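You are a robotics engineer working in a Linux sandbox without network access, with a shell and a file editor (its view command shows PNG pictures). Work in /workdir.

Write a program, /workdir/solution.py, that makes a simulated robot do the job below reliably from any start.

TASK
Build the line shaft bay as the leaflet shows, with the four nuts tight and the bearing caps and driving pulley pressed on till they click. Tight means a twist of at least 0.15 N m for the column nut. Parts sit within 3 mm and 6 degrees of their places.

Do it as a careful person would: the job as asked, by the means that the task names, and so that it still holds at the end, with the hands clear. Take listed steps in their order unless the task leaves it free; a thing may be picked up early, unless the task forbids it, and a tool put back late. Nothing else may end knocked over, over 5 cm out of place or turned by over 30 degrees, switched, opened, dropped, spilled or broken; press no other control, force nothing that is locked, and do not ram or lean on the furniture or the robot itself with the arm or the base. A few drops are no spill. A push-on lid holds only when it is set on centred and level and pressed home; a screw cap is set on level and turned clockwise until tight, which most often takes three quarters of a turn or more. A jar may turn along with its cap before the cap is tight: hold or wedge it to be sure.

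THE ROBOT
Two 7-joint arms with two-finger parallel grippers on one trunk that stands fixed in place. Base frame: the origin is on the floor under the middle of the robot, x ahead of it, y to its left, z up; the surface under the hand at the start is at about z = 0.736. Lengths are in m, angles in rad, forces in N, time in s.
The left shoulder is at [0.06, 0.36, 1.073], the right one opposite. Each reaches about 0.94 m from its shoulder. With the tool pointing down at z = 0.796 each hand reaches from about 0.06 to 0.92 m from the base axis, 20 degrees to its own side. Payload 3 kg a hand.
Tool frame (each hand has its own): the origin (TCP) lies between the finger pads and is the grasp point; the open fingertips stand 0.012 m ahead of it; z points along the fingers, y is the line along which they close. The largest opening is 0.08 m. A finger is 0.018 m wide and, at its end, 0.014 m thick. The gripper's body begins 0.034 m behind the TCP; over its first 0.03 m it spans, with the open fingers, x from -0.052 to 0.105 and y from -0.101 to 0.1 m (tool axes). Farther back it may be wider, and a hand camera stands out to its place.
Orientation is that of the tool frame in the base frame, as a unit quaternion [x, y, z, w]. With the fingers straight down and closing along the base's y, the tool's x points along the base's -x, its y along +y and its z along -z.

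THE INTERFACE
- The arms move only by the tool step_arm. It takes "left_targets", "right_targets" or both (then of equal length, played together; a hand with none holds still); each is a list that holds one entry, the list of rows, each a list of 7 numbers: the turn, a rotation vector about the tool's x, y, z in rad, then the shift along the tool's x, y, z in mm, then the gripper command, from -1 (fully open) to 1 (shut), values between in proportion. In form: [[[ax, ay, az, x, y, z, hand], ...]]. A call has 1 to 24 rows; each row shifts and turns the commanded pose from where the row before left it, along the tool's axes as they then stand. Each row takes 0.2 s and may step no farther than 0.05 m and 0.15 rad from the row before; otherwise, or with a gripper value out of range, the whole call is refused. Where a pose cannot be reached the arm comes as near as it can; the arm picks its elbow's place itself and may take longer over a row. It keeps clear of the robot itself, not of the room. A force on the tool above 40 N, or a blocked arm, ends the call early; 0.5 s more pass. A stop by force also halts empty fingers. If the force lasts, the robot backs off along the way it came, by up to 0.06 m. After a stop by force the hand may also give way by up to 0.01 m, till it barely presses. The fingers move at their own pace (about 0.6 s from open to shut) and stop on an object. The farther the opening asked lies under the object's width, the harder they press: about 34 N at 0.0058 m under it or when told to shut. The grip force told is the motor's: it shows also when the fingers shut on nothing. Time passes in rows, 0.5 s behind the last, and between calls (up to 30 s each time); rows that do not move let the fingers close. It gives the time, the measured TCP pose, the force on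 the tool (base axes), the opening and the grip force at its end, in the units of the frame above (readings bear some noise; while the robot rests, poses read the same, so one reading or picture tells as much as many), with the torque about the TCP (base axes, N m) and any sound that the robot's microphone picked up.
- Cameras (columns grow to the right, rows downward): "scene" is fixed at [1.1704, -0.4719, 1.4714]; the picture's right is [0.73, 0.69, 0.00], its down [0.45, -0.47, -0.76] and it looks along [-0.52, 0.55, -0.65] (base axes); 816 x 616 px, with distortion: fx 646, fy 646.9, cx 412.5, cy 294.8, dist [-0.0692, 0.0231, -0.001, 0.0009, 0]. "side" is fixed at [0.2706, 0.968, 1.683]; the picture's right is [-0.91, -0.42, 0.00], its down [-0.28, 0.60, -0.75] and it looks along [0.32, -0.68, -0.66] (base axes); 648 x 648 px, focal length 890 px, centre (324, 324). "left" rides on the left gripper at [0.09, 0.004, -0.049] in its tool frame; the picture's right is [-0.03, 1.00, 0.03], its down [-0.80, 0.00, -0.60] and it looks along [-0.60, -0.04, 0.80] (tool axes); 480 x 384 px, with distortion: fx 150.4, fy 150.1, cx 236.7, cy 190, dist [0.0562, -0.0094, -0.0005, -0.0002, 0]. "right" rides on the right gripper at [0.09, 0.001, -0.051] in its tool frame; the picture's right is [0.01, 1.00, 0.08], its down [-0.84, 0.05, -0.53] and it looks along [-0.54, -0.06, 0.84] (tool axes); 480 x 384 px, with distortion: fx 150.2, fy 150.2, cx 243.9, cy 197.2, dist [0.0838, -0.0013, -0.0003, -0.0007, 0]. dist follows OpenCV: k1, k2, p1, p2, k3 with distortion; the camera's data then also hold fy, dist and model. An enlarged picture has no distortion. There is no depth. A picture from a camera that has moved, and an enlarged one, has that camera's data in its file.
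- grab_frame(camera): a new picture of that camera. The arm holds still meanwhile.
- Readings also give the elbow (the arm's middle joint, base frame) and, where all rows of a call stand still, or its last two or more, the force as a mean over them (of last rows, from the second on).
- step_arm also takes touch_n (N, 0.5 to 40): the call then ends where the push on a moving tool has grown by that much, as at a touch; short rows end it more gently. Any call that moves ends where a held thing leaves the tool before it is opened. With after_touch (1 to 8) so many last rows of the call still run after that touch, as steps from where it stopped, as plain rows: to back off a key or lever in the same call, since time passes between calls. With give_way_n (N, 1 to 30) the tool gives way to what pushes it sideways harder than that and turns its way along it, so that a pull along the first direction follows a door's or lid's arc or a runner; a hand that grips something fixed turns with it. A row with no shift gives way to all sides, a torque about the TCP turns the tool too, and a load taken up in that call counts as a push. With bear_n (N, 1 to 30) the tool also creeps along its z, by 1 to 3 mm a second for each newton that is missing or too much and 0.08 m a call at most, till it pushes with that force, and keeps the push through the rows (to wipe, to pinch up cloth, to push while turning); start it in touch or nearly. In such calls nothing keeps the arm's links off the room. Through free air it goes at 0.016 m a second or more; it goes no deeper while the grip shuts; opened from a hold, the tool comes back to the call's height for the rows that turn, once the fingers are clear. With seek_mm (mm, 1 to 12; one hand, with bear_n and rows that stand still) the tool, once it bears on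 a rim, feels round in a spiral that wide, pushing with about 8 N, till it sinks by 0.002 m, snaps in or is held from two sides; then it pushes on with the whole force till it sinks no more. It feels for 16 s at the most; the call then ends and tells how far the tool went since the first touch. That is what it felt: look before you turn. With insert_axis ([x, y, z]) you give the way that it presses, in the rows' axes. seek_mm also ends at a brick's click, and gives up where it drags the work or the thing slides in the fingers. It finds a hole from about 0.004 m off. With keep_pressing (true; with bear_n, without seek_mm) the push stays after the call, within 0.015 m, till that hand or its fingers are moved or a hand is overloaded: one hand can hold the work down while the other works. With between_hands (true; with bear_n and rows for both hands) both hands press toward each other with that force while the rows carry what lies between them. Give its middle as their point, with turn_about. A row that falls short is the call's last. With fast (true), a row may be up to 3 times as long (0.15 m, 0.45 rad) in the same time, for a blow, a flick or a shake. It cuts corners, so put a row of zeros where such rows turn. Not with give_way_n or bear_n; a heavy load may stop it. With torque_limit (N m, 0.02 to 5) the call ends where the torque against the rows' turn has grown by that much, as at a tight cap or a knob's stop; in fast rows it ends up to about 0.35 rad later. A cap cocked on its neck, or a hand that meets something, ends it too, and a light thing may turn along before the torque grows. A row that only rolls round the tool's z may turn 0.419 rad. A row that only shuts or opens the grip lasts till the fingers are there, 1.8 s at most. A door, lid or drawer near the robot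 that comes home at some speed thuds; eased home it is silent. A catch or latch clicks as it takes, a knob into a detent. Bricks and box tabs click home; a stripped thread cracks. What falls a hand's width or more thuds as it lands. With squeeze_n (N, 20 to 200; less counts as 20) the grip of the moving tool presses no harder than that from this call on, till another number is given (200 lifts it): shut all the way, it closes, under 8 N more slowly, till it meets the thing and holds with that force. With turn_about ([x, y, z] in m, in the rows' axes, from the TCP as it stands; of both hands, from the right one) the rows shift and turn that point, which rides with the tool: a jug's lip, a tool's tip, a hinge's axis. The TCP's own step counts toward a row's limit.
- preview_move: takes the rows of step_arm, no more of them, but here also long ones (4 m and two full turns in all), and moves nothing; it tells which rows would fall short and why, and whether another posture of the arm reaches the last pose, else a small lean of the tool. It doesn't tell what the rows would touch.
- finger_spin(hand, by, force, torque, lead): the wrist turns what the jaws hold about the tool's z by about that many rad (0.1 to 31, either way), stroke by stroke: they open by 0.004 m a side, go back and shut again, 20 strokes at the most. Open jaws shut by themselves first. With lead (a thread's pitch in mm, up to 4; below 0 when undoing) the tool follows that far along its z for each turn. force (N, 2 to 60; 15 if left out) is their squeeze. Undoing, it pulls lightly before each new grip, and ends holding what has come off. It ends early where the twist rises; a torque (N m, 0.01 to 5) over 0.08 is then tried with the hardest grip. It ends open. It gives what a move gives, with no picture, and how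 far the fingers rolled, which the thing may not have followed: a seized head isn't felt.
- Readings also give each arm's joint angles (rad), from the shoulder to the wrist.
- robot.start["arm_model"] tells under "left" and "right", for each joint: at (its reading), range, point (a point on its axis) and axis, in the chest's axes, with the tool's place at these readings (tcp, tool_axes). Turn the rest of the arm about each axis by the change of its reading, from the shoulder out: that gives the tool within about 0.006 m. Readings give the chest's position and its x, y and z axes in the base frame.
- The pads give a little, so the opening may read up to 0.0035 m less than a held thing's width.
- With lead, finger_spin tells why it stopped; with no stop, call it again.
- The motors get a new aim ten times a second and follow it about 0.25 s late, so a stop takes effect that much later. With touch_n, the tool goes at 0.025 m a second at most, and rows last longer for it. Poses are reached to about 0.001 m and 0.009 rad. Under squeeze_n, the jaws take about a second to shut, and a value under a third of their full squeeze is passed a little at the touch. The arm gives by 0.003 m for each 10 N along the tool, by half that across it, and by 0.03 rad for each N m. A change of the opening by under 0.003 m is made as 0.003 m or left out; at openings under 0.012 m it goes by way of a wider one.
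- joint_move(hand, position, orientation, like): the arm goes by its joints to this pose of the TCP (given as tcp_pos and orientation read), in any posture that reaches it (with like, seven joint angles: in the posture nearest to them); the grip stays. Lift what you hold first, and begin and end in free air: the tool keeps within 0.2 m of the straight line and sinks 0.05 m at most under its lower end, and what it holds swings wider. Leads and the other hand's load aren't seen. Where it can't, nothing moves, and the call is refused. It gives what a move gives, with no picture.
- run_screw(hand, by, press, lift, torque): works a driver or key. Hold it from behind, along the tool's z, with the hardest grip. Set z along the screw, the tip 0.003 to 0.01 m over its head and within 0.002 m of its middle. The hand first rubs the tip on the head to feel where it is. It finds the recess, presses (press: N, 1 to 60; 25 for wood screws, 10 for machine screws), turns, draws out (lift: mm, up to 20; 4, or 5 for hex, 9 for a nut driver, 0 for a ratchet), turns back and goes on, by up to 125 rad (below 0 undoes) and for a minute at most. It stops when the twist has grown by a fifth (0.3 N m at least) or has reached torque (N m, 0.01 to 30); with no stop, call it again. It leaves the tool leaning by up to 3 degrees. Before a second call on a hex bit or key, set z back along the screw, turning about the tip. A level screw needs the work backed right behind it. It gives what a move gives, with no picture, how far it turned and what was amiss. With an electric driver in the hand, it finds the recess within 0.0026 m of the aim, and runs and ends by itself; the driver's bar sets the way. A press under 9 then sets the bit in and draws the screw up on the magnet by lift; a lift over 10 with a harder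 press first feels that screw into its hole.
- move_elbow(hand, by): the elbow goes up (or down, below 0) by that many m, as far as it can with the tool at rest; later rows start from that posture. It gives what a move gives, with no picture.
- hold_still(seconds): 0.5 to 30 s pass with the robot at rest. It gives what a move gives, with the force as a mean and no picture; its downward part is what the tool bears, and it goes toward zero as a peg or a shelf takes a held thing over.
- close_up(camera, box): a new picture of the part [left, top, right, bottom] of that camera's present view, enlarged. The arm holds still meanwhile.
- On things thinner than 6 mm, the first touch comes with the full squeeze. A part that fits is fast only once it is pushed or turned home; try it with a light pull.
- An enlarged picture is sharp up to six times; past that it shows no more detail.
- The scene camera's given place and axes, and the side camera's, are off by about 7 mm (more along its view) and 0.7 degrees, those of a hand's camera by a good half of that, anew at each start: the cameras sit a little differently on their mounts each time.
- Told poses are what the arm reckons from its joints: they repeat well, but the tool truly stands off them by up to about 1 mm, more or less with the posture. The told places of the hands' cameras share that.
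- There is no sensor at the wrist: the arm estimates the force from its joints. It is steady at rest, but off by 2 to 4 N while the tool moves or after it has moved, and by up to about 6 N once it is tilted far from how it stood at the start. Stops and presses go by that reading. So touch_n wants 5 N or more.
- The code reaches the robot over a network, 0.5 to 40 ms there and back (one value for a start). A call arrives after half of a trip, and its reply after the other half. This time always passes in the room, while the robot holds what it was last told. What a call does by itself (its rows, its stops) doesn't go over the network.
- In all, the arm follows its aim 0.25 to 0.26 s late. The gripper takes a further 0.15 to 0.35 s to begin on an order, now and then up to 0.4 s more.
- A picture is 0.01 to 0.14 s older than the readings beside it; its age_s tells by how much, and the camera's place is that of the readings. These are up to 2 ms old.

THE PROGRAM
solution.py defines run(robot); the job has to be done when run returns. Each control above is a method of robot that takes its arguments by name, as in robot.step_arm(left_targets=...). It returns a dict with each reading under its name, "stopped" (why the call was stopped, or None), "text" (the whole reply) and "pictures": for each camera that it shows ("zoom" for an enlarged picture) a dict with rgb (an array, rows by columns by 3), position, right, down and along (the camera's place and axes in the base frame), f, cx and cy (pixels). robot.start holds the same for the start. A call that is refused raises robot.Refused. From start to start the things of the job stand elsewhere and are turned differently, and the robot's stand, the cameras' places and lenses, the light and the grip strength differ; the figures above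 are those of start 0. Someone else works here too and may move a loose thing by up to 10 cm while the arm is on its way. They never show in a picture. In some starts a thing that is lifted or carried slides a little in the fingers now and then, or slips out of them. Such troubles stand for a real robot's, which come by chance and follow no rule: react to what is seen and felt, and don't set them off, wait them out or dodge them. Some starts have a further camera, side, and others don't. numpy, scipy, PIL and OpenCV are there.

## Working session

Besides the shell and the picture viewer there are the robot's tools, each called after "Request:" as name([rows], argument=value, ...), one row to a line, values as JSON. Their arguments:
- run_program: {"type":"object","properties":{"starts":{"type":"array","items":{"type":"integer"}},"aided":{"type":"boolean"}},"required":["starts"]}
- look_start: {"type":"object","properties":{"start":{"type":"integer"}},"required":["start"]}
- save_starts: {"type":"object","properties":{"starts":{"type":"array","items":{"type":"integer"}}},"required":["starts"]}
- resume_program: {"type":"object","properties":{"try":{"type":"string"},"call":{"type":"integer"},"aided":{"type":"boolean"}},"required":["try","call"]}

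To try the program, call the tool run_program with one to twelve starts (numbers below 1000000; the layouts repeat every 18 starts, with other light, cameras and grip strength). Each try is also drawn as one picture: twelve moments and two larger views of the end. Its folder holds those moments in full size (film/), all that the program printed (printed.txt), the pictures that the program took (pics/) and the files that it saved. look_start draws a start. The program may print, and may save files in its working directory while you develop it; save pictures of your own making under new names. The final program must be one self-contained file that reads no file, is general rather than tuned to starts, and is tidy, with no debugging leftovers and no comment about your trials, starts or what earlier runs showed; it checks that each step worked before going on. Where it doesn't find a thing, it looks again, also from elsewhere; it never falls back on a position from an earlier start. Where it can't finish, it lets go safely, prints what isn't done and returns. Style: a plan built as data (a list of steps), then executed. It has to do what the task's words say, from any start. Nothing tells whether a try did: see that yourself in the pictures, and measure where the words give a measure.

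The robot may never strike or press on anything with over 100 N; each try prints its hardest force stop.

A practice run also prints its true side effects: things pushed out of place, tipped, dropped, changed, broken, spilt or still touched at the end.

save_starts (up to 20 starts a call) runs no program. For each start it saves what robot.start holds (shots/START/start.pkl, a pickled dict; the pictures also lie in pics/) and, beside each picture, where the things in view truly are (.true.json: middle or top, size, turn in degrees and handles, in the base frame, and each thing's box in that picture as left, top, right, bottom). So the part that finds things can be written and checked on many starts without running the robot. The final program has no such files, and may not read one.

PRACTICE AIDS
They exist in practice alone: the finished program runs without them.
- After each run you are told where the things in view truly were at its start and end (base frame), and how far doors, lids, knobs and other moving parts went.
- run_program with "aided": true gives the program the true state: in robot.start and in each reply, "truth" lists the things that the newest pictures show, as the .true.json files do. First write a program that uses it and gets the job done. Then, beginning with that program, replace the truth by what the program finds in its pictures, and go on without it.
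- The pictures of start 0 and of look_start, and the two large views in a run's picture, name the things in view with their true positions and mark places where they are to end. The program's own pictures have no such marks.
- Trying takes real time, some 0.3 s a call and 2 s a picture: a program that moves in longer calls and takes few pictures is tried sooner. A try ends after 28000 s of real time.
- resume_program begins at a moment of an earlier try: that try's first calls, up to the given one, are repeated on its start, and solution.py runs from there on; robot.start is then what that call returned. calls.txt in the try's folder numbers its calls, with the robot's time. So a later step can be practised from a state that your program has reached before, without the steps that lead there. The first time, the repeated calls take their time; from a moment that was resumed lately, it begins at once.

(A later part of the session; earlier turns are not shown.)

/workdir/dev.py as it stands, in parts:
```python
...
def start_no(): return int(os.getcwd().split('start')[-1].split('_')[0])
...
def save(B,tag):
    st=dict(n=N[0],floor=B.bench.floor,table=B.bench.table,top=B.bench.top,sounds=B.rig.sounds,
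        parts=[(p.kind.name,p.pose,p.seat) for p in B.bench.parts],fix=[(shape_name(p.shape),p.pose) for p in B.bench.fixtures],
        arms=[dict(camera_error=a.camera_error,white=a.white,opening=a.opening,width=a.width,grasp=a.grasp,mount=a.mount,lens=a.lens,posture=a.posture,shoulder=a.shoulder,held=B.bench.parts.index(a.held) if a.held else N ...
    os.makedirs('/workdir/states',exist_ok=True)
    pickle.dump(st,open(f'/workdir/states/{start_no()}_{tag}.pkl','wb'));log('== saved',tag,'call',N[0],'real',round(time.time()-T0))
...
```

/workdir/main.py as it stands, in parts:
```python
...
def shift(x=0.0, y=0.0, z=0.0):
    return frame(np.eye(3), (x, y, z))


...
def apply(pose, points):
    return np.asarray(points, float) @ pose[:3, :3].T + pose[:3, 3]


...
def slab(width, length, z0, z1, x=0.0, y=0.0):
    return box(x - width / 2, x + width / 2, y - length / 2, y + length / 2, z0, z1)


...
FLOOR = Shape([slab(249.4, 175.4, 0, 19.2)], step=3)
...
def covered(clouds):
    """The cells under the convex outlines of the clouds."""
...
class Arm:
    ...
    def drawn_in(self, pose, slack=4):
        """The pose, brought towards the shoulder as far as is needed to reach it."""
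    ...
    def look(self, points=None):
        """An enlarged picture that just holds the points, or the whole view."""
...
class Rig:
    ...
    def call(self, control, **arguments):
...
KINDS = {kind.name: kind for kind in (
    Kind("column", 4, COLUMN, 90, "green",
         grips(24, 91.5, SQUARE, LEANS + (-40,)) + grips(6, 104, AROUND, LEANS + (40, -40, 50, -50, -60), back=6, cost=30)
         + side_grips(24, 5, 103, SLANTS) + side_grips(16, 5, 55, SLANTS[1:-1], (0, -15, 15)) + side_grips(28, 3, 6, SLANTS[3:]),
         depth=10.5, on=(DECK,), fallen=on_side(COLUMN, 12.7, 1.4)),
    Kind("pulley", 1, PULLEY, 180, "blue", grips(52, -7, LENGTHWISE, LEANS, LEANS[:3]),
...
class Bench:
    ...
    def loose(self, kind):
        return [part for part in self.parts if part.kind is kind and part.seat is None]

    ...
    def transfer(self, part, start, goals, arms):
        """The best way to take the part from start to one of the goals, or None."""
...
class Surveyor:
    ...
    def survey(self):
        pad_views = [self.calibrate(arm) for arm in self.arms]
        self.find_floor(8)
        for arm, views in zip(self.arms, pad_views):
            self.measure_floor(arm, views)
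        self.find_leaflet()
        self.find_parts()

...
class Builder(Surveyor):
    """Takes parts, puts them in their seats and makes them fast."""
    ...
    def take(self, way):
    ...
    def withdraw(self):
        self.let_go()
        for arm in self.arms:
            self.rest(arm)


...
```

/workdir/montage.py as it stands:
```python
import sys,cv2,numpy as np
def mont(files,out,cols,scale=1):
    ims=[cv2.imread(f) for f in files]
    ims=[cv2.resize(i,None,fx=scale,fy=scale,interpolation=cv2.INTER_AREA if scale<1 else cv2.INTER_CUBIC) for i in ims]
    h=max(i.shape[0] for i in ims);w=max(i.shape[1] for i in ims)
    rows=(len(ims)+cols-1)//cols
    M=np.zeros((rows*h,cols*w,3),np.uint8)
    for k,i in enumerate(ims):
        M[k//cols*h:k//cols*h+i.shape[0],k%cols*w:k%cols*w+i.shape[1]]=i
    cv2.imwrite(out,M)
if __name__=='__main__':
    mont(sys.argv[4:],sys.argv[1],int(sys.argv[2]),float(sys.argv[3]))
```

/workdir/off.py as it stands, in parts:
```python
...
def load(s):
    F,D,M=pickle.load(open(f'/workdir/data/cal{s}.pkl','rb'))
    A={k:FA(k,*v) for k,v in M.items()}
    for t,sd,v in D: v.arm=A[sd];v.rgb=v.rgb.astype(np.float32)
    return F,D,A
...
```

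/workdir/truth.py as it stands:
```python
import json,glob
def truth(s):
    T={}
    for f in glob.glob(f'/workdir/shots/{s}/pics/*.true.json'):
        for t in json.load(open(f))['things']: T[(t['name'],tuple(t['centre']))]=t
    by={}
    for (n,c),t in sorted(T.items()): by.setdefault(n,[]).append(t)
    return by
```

View /workdir/v/a.png

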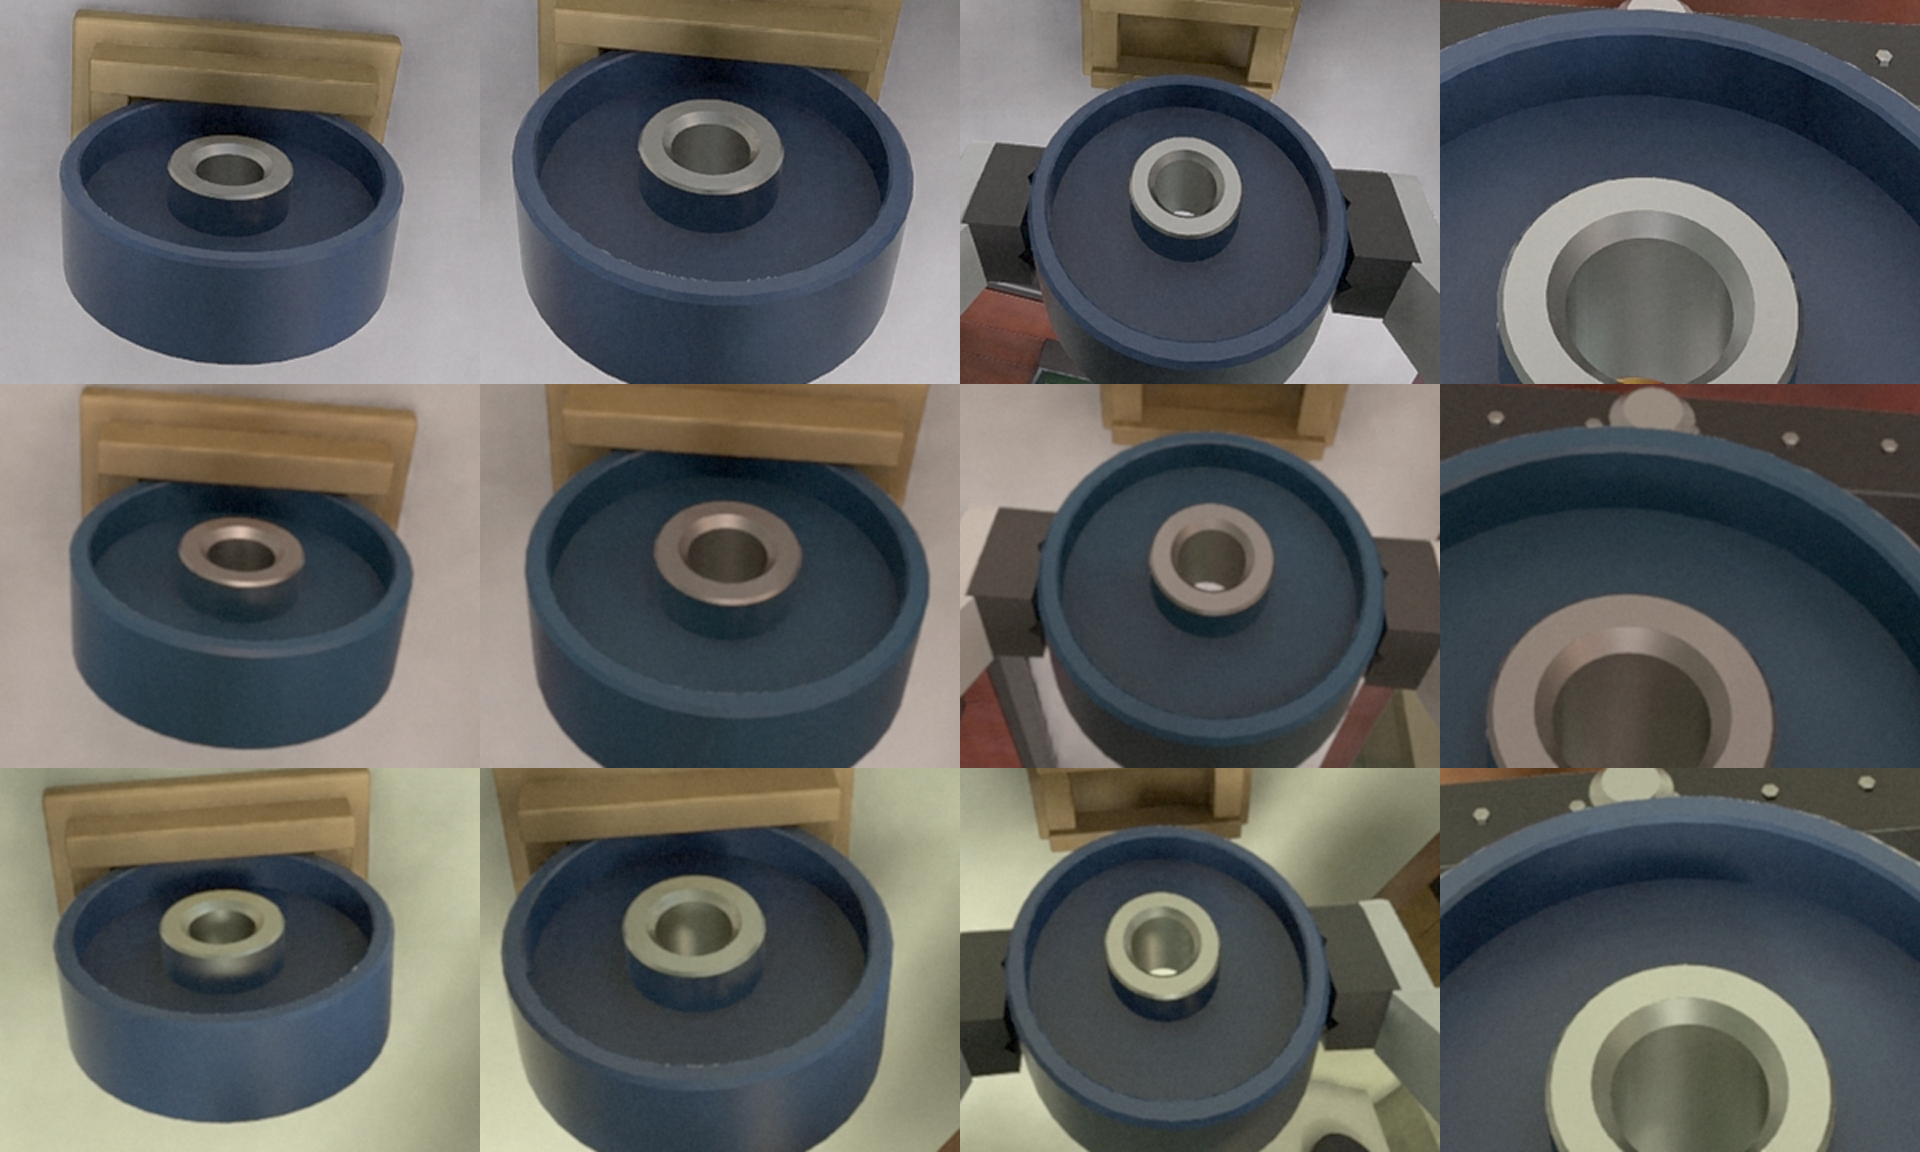

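```bash
cd /workdir && grep "saved [12] " runs/022_start{3,12,14,0,5}/log.txt; python3 - <<'E'
import pickle,numpy as np,cv2
s=pickle.load(open('shots/0/start.pkl','rb'))
m=s['arm_model']['right'];print({k:np.round(v,3).tolist() for k,v in m.items()})
from main import *
ims=[]
for n in (0,3,5,12,14,2):
    st=pickle.load(open(f'states/{n}_1.pkl','rb'))
    im=np.dstack([st['top']*120]*3).astype(np.uint8)
    im[covered([apply(p,KINDS[k].shape.corners) for k,p,_ in st['parts']]+[apply(st['floor'],FLOOR.corners)]+[apply(p,globals()[k].cloud) for k,p in st['fix']])]=(0,200,255)
    im[::25]|=40;im[:,5::25]|=40
    ims.append(np.pad(im[::-1,::-1],((2,2),(2,2),(0,0)),constant_values=255))
cv2.imwrite('v/a.png',np.vstack([np.hstack(ims[:3]),np.hstack(ims[3:])]))
E
cat > solution.py <<'E'
import sys
sys.path.insert(0,'/workdir')
from dev import *
def run(robot):
    B=Builder(robot);B.survey();save(B,'1');b=B.bench
    rng=np.random.default_rng(start_no())
    for name in ('nut','bearing','cap','girder','pulley','shaft','column'):
      for p in b.loose(KINDS[name]):
        try:
            w=b.transfer(p,p.pose,[p.pose],B.arms)
            if not w: continue
            B.take(w);a=w.arm;h=rng.uniform(20,150)
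            rows=a.rows([a.drawn_in(shift(z=h)@a.pose)],40);a.opening=a.width+15;rows[-1][6]=1-a.opening/40;rows+=[rows[-1]]
            a.held=None;a.settled=False
            B.rig.call('step_arm',**{a.side+'_targets':[rows]})
            B.rig.call('hold_still',seconds=2)
            v=a.look(apply(shift(*w.goal[:2,3],b.table),slab(*[330 if name in('column','shaft','girder','pulley') else 150]*2,0,30)))
            cv2.imwrite(f'd_{N[0]:03d}_{name}.jpg',v.rgb[...,::-1]);print(name,w.goal[:2,3].round(),round(h+25))
            p.pose=w.goal
        except Trouble as e: print(name,e);a=w.arm;a.held=None
    B.withdraw()
E
```

```text
runs/022_start3/log.txt:== saved 1 call 127 real 110
runs/022_start3/log.txt:== saved 2 call 127 real 111
runs/022_start12/log.txt:== saved 1 call 162 real 131
runs/022_start12/log.txt:== saved 2 call 182 real 149
runs/022_start14/log.txt:== saved 1 call 143 real 114
runs/022_start14/log.txt:== saved 2 call 143 real 114
runs/022_start0/log.txt:== saved 1 call 143 real 120
runs/022_start0/log.txt:== saved 2 call 167 real 140
runs/022_start5/log.txt:== saved 1 call 138 real 121
runs/022_start5/log.txt:== saved 2 call 138 real 122Traceback (most recent call last):
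  File "<stdin>", line 3, in <module>
    return _wrapfunc(a, 'round', decimals=decimals, out=out)
    return _wrapit(obj, method, *args, **kwds)
    result = getattr(arr, method)(*args, **kwds)
numpy._core._exceptions._UFuncOutputCastingError: Cannot cast ufunc 'multiply' output from dtype('float64') to dtype('bool') with casting rule 'same_kind'
```

View /workdir/v/a.png

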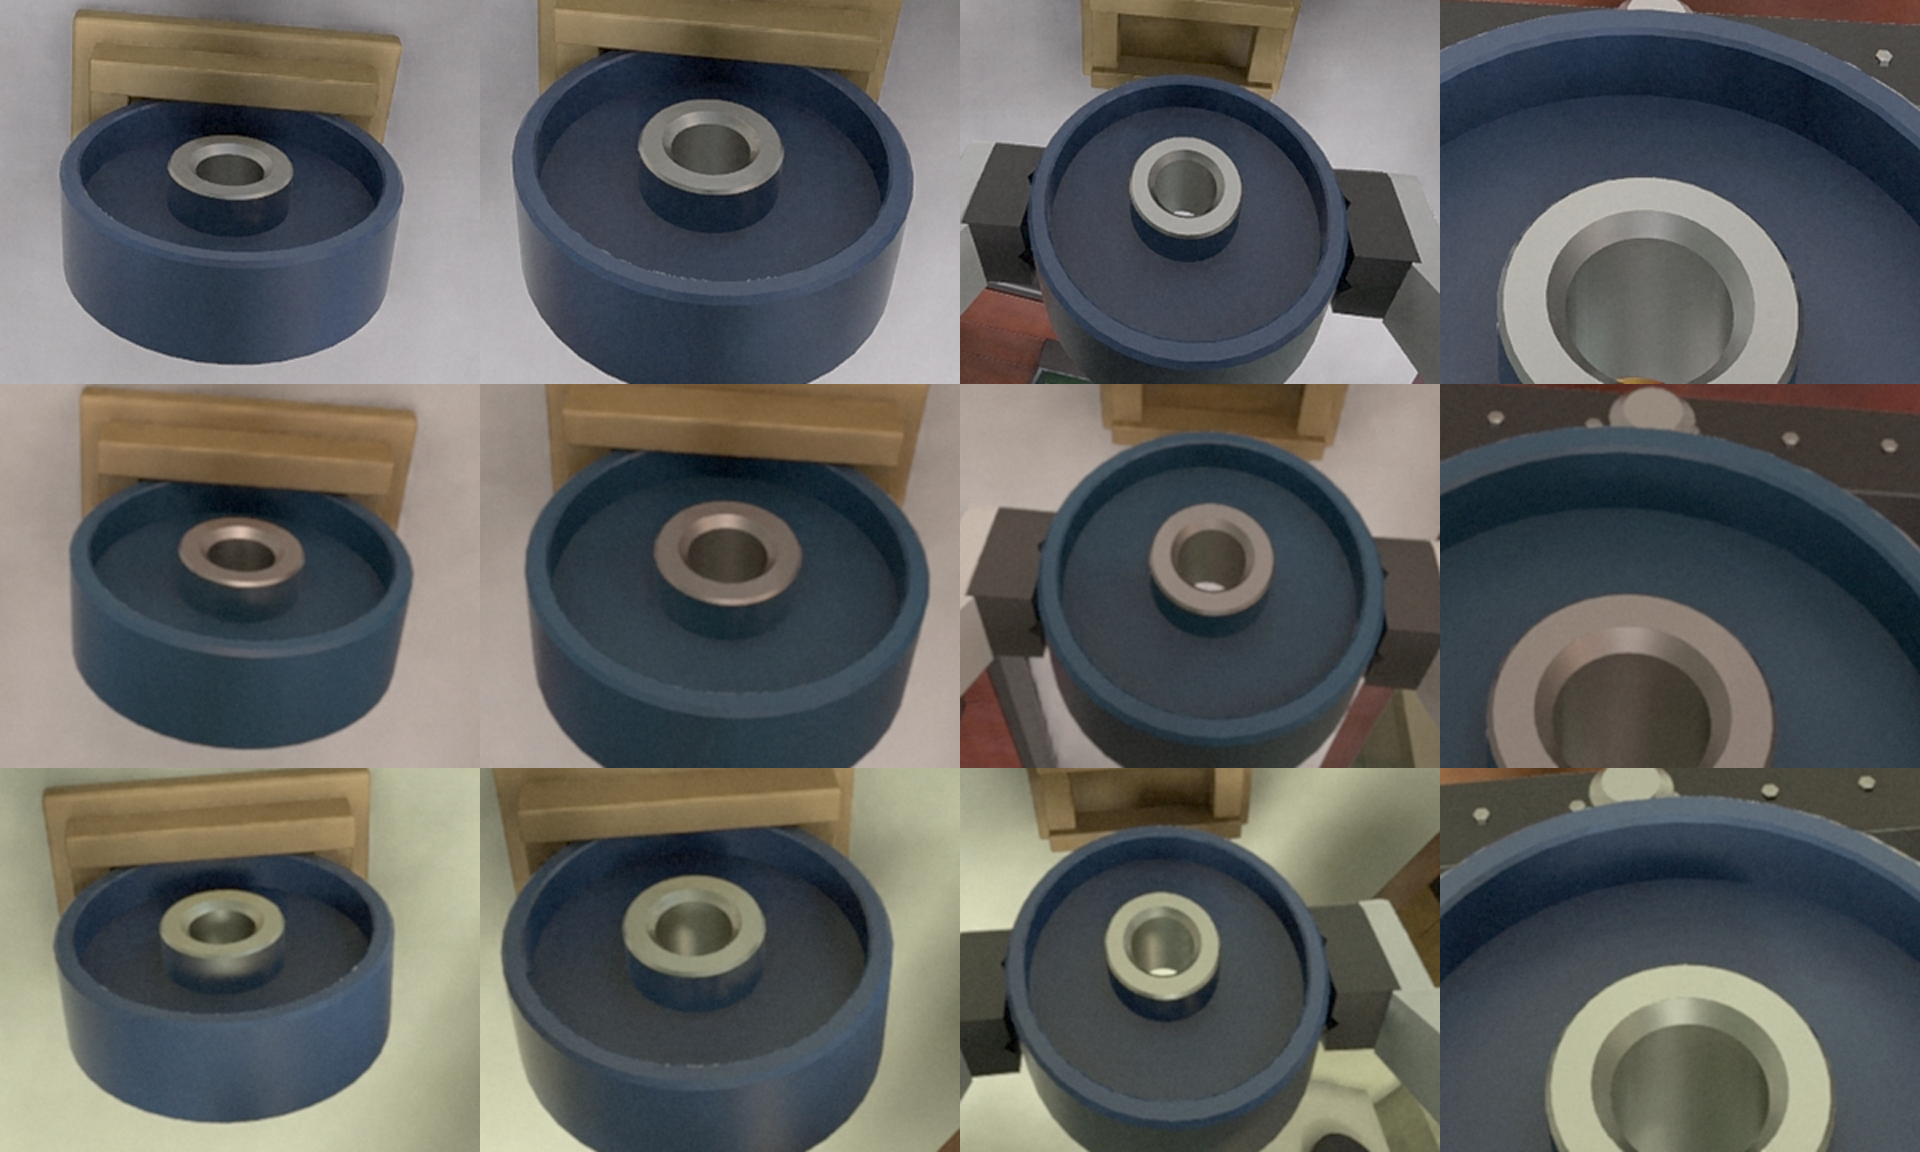

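Request:
run_program(starts=[3,12])

```text
start 3: the program ran to its end; ended at 464 s after 398 calls; force stops 0; side effects: none; picture: runs/025_start3/film.png
truly, at the start (base frame, m): bay floor middle [0.779, -0.114, 0.763], turned -100.0 degrees; bay column middle [0.85, 0.065, 0.815], turned -90.0 degrees; bay column middle [0.869, 0.136, 0.815], turned -67.0 degrees; bay column middle [0.879, -0.299, 0.815], turned -139.0 degrees; bay column middle [0.826, -0.415, 0.815], turned -102.0 degrees; bay girder middle [0.693, 0.229, 0.76], turned -94.0 degrees; shaft bearing middle [0.737, 0.087, 0.763], turned -67.0 degrees; bay girder middle [0.761, 0.368, 0.76], turned -91.0 degrees; shaft bearing middle [0.643, 0.079, 0.763], turned -63.0 degrees; line shaft middle [0.728, -0.445, 0.781], turned -162.0 degrees; column nut middle [0.589, -0.085, 0.756], turned -92.0 degrees; column nut middle [0.635, 0.028, 0.756], turned -124.0 degrees; column nut middle [0.619, -0.147, 0.756], turned -97.0 degrees; column nut middle [0.602, -0.267, 0.756], turned -87.0 degrees; bearing cap middle [0.799, 0.134, 0.76], turned -74.0 degrees; bearing cap middle [0.631, 0.135, 0.76], turned -95.0 degrees
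truly, at the end (base frame, m): bay floor middle [0.779, -0.114, 0.763], turned -100.0 degrees; bay column middle [0.929, -0.004, 0.761], turned -122.0 degrees; bay column middle [0.924, 0.045, 0.761], turned 133.0 degrees; bay column middle [0.879, -0.297, 0.815], turned -139.0 degrees; bay column middle [0.827, -0.415, 0.815], turned -102.0 degrees; bay girder middle [0.691, 0.229, 0.76], turned -94.0 degrees; shaft bearing middle [0.728, 0.093, 0.763], turned -63.0 degrees; bay girder middle [0.761, 0.367, 0.76], turned -94.0 degrees; shaft bearing middle [0.652, 0.082, 0.763], turned -60.0 degrees; line shaft middle [0.728, -0.445, 0.781], turned -162.0 degrees; column nut middle [0.588, -0.085, 0.756], turned -92.0 degrees; column nut middle [0.636, 0.027, 0.756], turned -124.0 degrees; column nut middle [0.621, -0.149, 0.756], turned -99.0 degrees; column nut middle [0.602, -0.266, 0.756], turned -87.0 degrees; bearing cap middle [0.799, 0.134, 0.76], turned -74.0 degrees; bearing cap middle [0.696, 0.116, 0.76], turned -94.0 degrees
[ WARN:0@117.683] global loadsave.cpp:1063 imwrite_ Unsupported depth image for selected encoder is fallbacked to CV_8U.
nut [ 619. -147.] 56
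nut [636.  28.] 76
nut [590. -86.] 149
nut [ 602. -267.] 121
bearing [644.  79.] 57
bearing [738.  86.] 101
cap the cap is not where it was
girder [693. 229.] 107
girder [761. 368.] 66
pulley [ 618. -416.] 140
column [870. 136.] 60
column [850.  65.] 96
column [ 826. -415.] 112
column [ 879. -299.] 101

start 12: the program ran to its end; ended at 573 s after 511 calls; force stops 0; side effects: lb girder was dropped, not set down; lb girder was dropped, not set down; lb nut was dropped, not set down; lb column was dropped, not set down; picture: runs/025_start12/film.png
truly, at the start (base frame, m): bay floor middle [0.802, 0.139, 0.764], turned -94.0 degrees; bay column middle [0.793, 0.332, 0.816], turned -47.0 degrees; bay column middle [0.788, 0.447, 0.816], turned -79.0 degrees; bay column middle [0.869, -0.055, 0.816], turned -80.0 degrees; bay column middle [0.935, -0.113, 0.816], turned -101.0 degrees; bay girder middle [0.7, 0.475, 0.761], turned -62.0 degrees; shaft bearing middle [0.627, 0.359, 0.764], turned -71.0 degrees; bay girder middle [0.58, 0.614, 0.761], turned -86.0 degrees; shaft bearing middle [0.575, 0.282, 0.764], turned 101.0 degrees; line shaft middle [0.811, -0.175, 0.782], turned -173.0 degrees; column nut middle [0.657, 0.158, 0.757], turned -63.0 degrees; column nut middle [0.6, 0.247, 0.757], turned -97.0 degrees; column nut middle [0.567, 0.114, 0.757], turned -110.0 degrees; column nut middle [0.754, -0.031, 0.757], turned -35.0 degrees; bearing cap middle [0.644, 0.198, 0.761], turned -78.0 degrees; bearing cap middle [0.733, 0.399, 0.761], turned 98.0 degrees
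truly, at the end (base frame, m): 
[ WARN:0@173.978] global loadsave.cpp:1063 imwrite_ Unsupported depth image for selected encoder is fallbacked to CV_8U.
nut [598. 245.] 78
nut [751. -32.] 168
nut [566. 113.] 70
nut [655. 157.] 68
bearing [625. 357.] 90
bearing [574. 280.] 75
cap [731. 396.] 132
cap [642. 196.] 60
girder [698. 472.] 162
girder [579. 612.] 157
pulley [ 651. -139.] 45
shaft [ 810. -176.] 115
column [868. -56.] 59
column [785. 446.] 79
column [791. 331.] 99
column [ 934. -114.] 104
```

```bash
cd /workdir && python3 montage.py v/b.png 8 0.5 runs/025_start3/d_*.jpg runs/025_start12/d_*.jpg; python3 - <<'E'
import pickle,numpy as np,cv2
s=pickle.load(open('shots/0/start.pkl','rb'))
m=s['arm_model']['right'];print(m['range'],m.keys())
from main import *
ims=[]
for n in (0,3,5,12,14,2):
    st=pickle.load(open(f'states/{n}_1.pkl','rb'))
    im=np.dstack([st['top']*120]*3).astype(np.uint8)
    im[covered([apply(p,KINDS[k].shape.corners) for k,p,_ in st['parts']]+[apply(st['floor'],FLOOR.corners)]+[apply(p,globals()[k].cloud) for k,p in st['fix']])]=(0,200,255)
    im[15::25]^=40;im[:,5::25]^=40
    ims.append(np.pad(im[::-1,::-1],((2,2),(2,2),(0,0)),constant_values=255))
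cv2.imwrite('v/a.png',np.vstack([np.hstack(ims[:3]),np.hstack(ims[3:])]))
E
grep -h "left the tool" runs/*/log.txt | grep -o "stopped in row.*" | cut -c1-30
```

```text
[[-2.86234, 2.86234], [-1.72788, 1.72788], [-2.86234, 2.86234], [0.10472, 3.03687], [-2.86234, 2.86234], [-0.57596, 3.12414], [-3.64774, 2.07694]] dict_keys(['at', 'range', 'point', 'axis', 'slides', 'tcp', 'tool_axes'])
stopped in row 2 (left hand): 
stopped in row 3 (right hand):
stopped in row 3 (left hand): 
stopped in row 5 (right hand):
stopped in row 1 (left hand): 
stopped in row 5 (left hand): 
stopped in row 10 (left hand):
stopped in row 3 (right hand):
```

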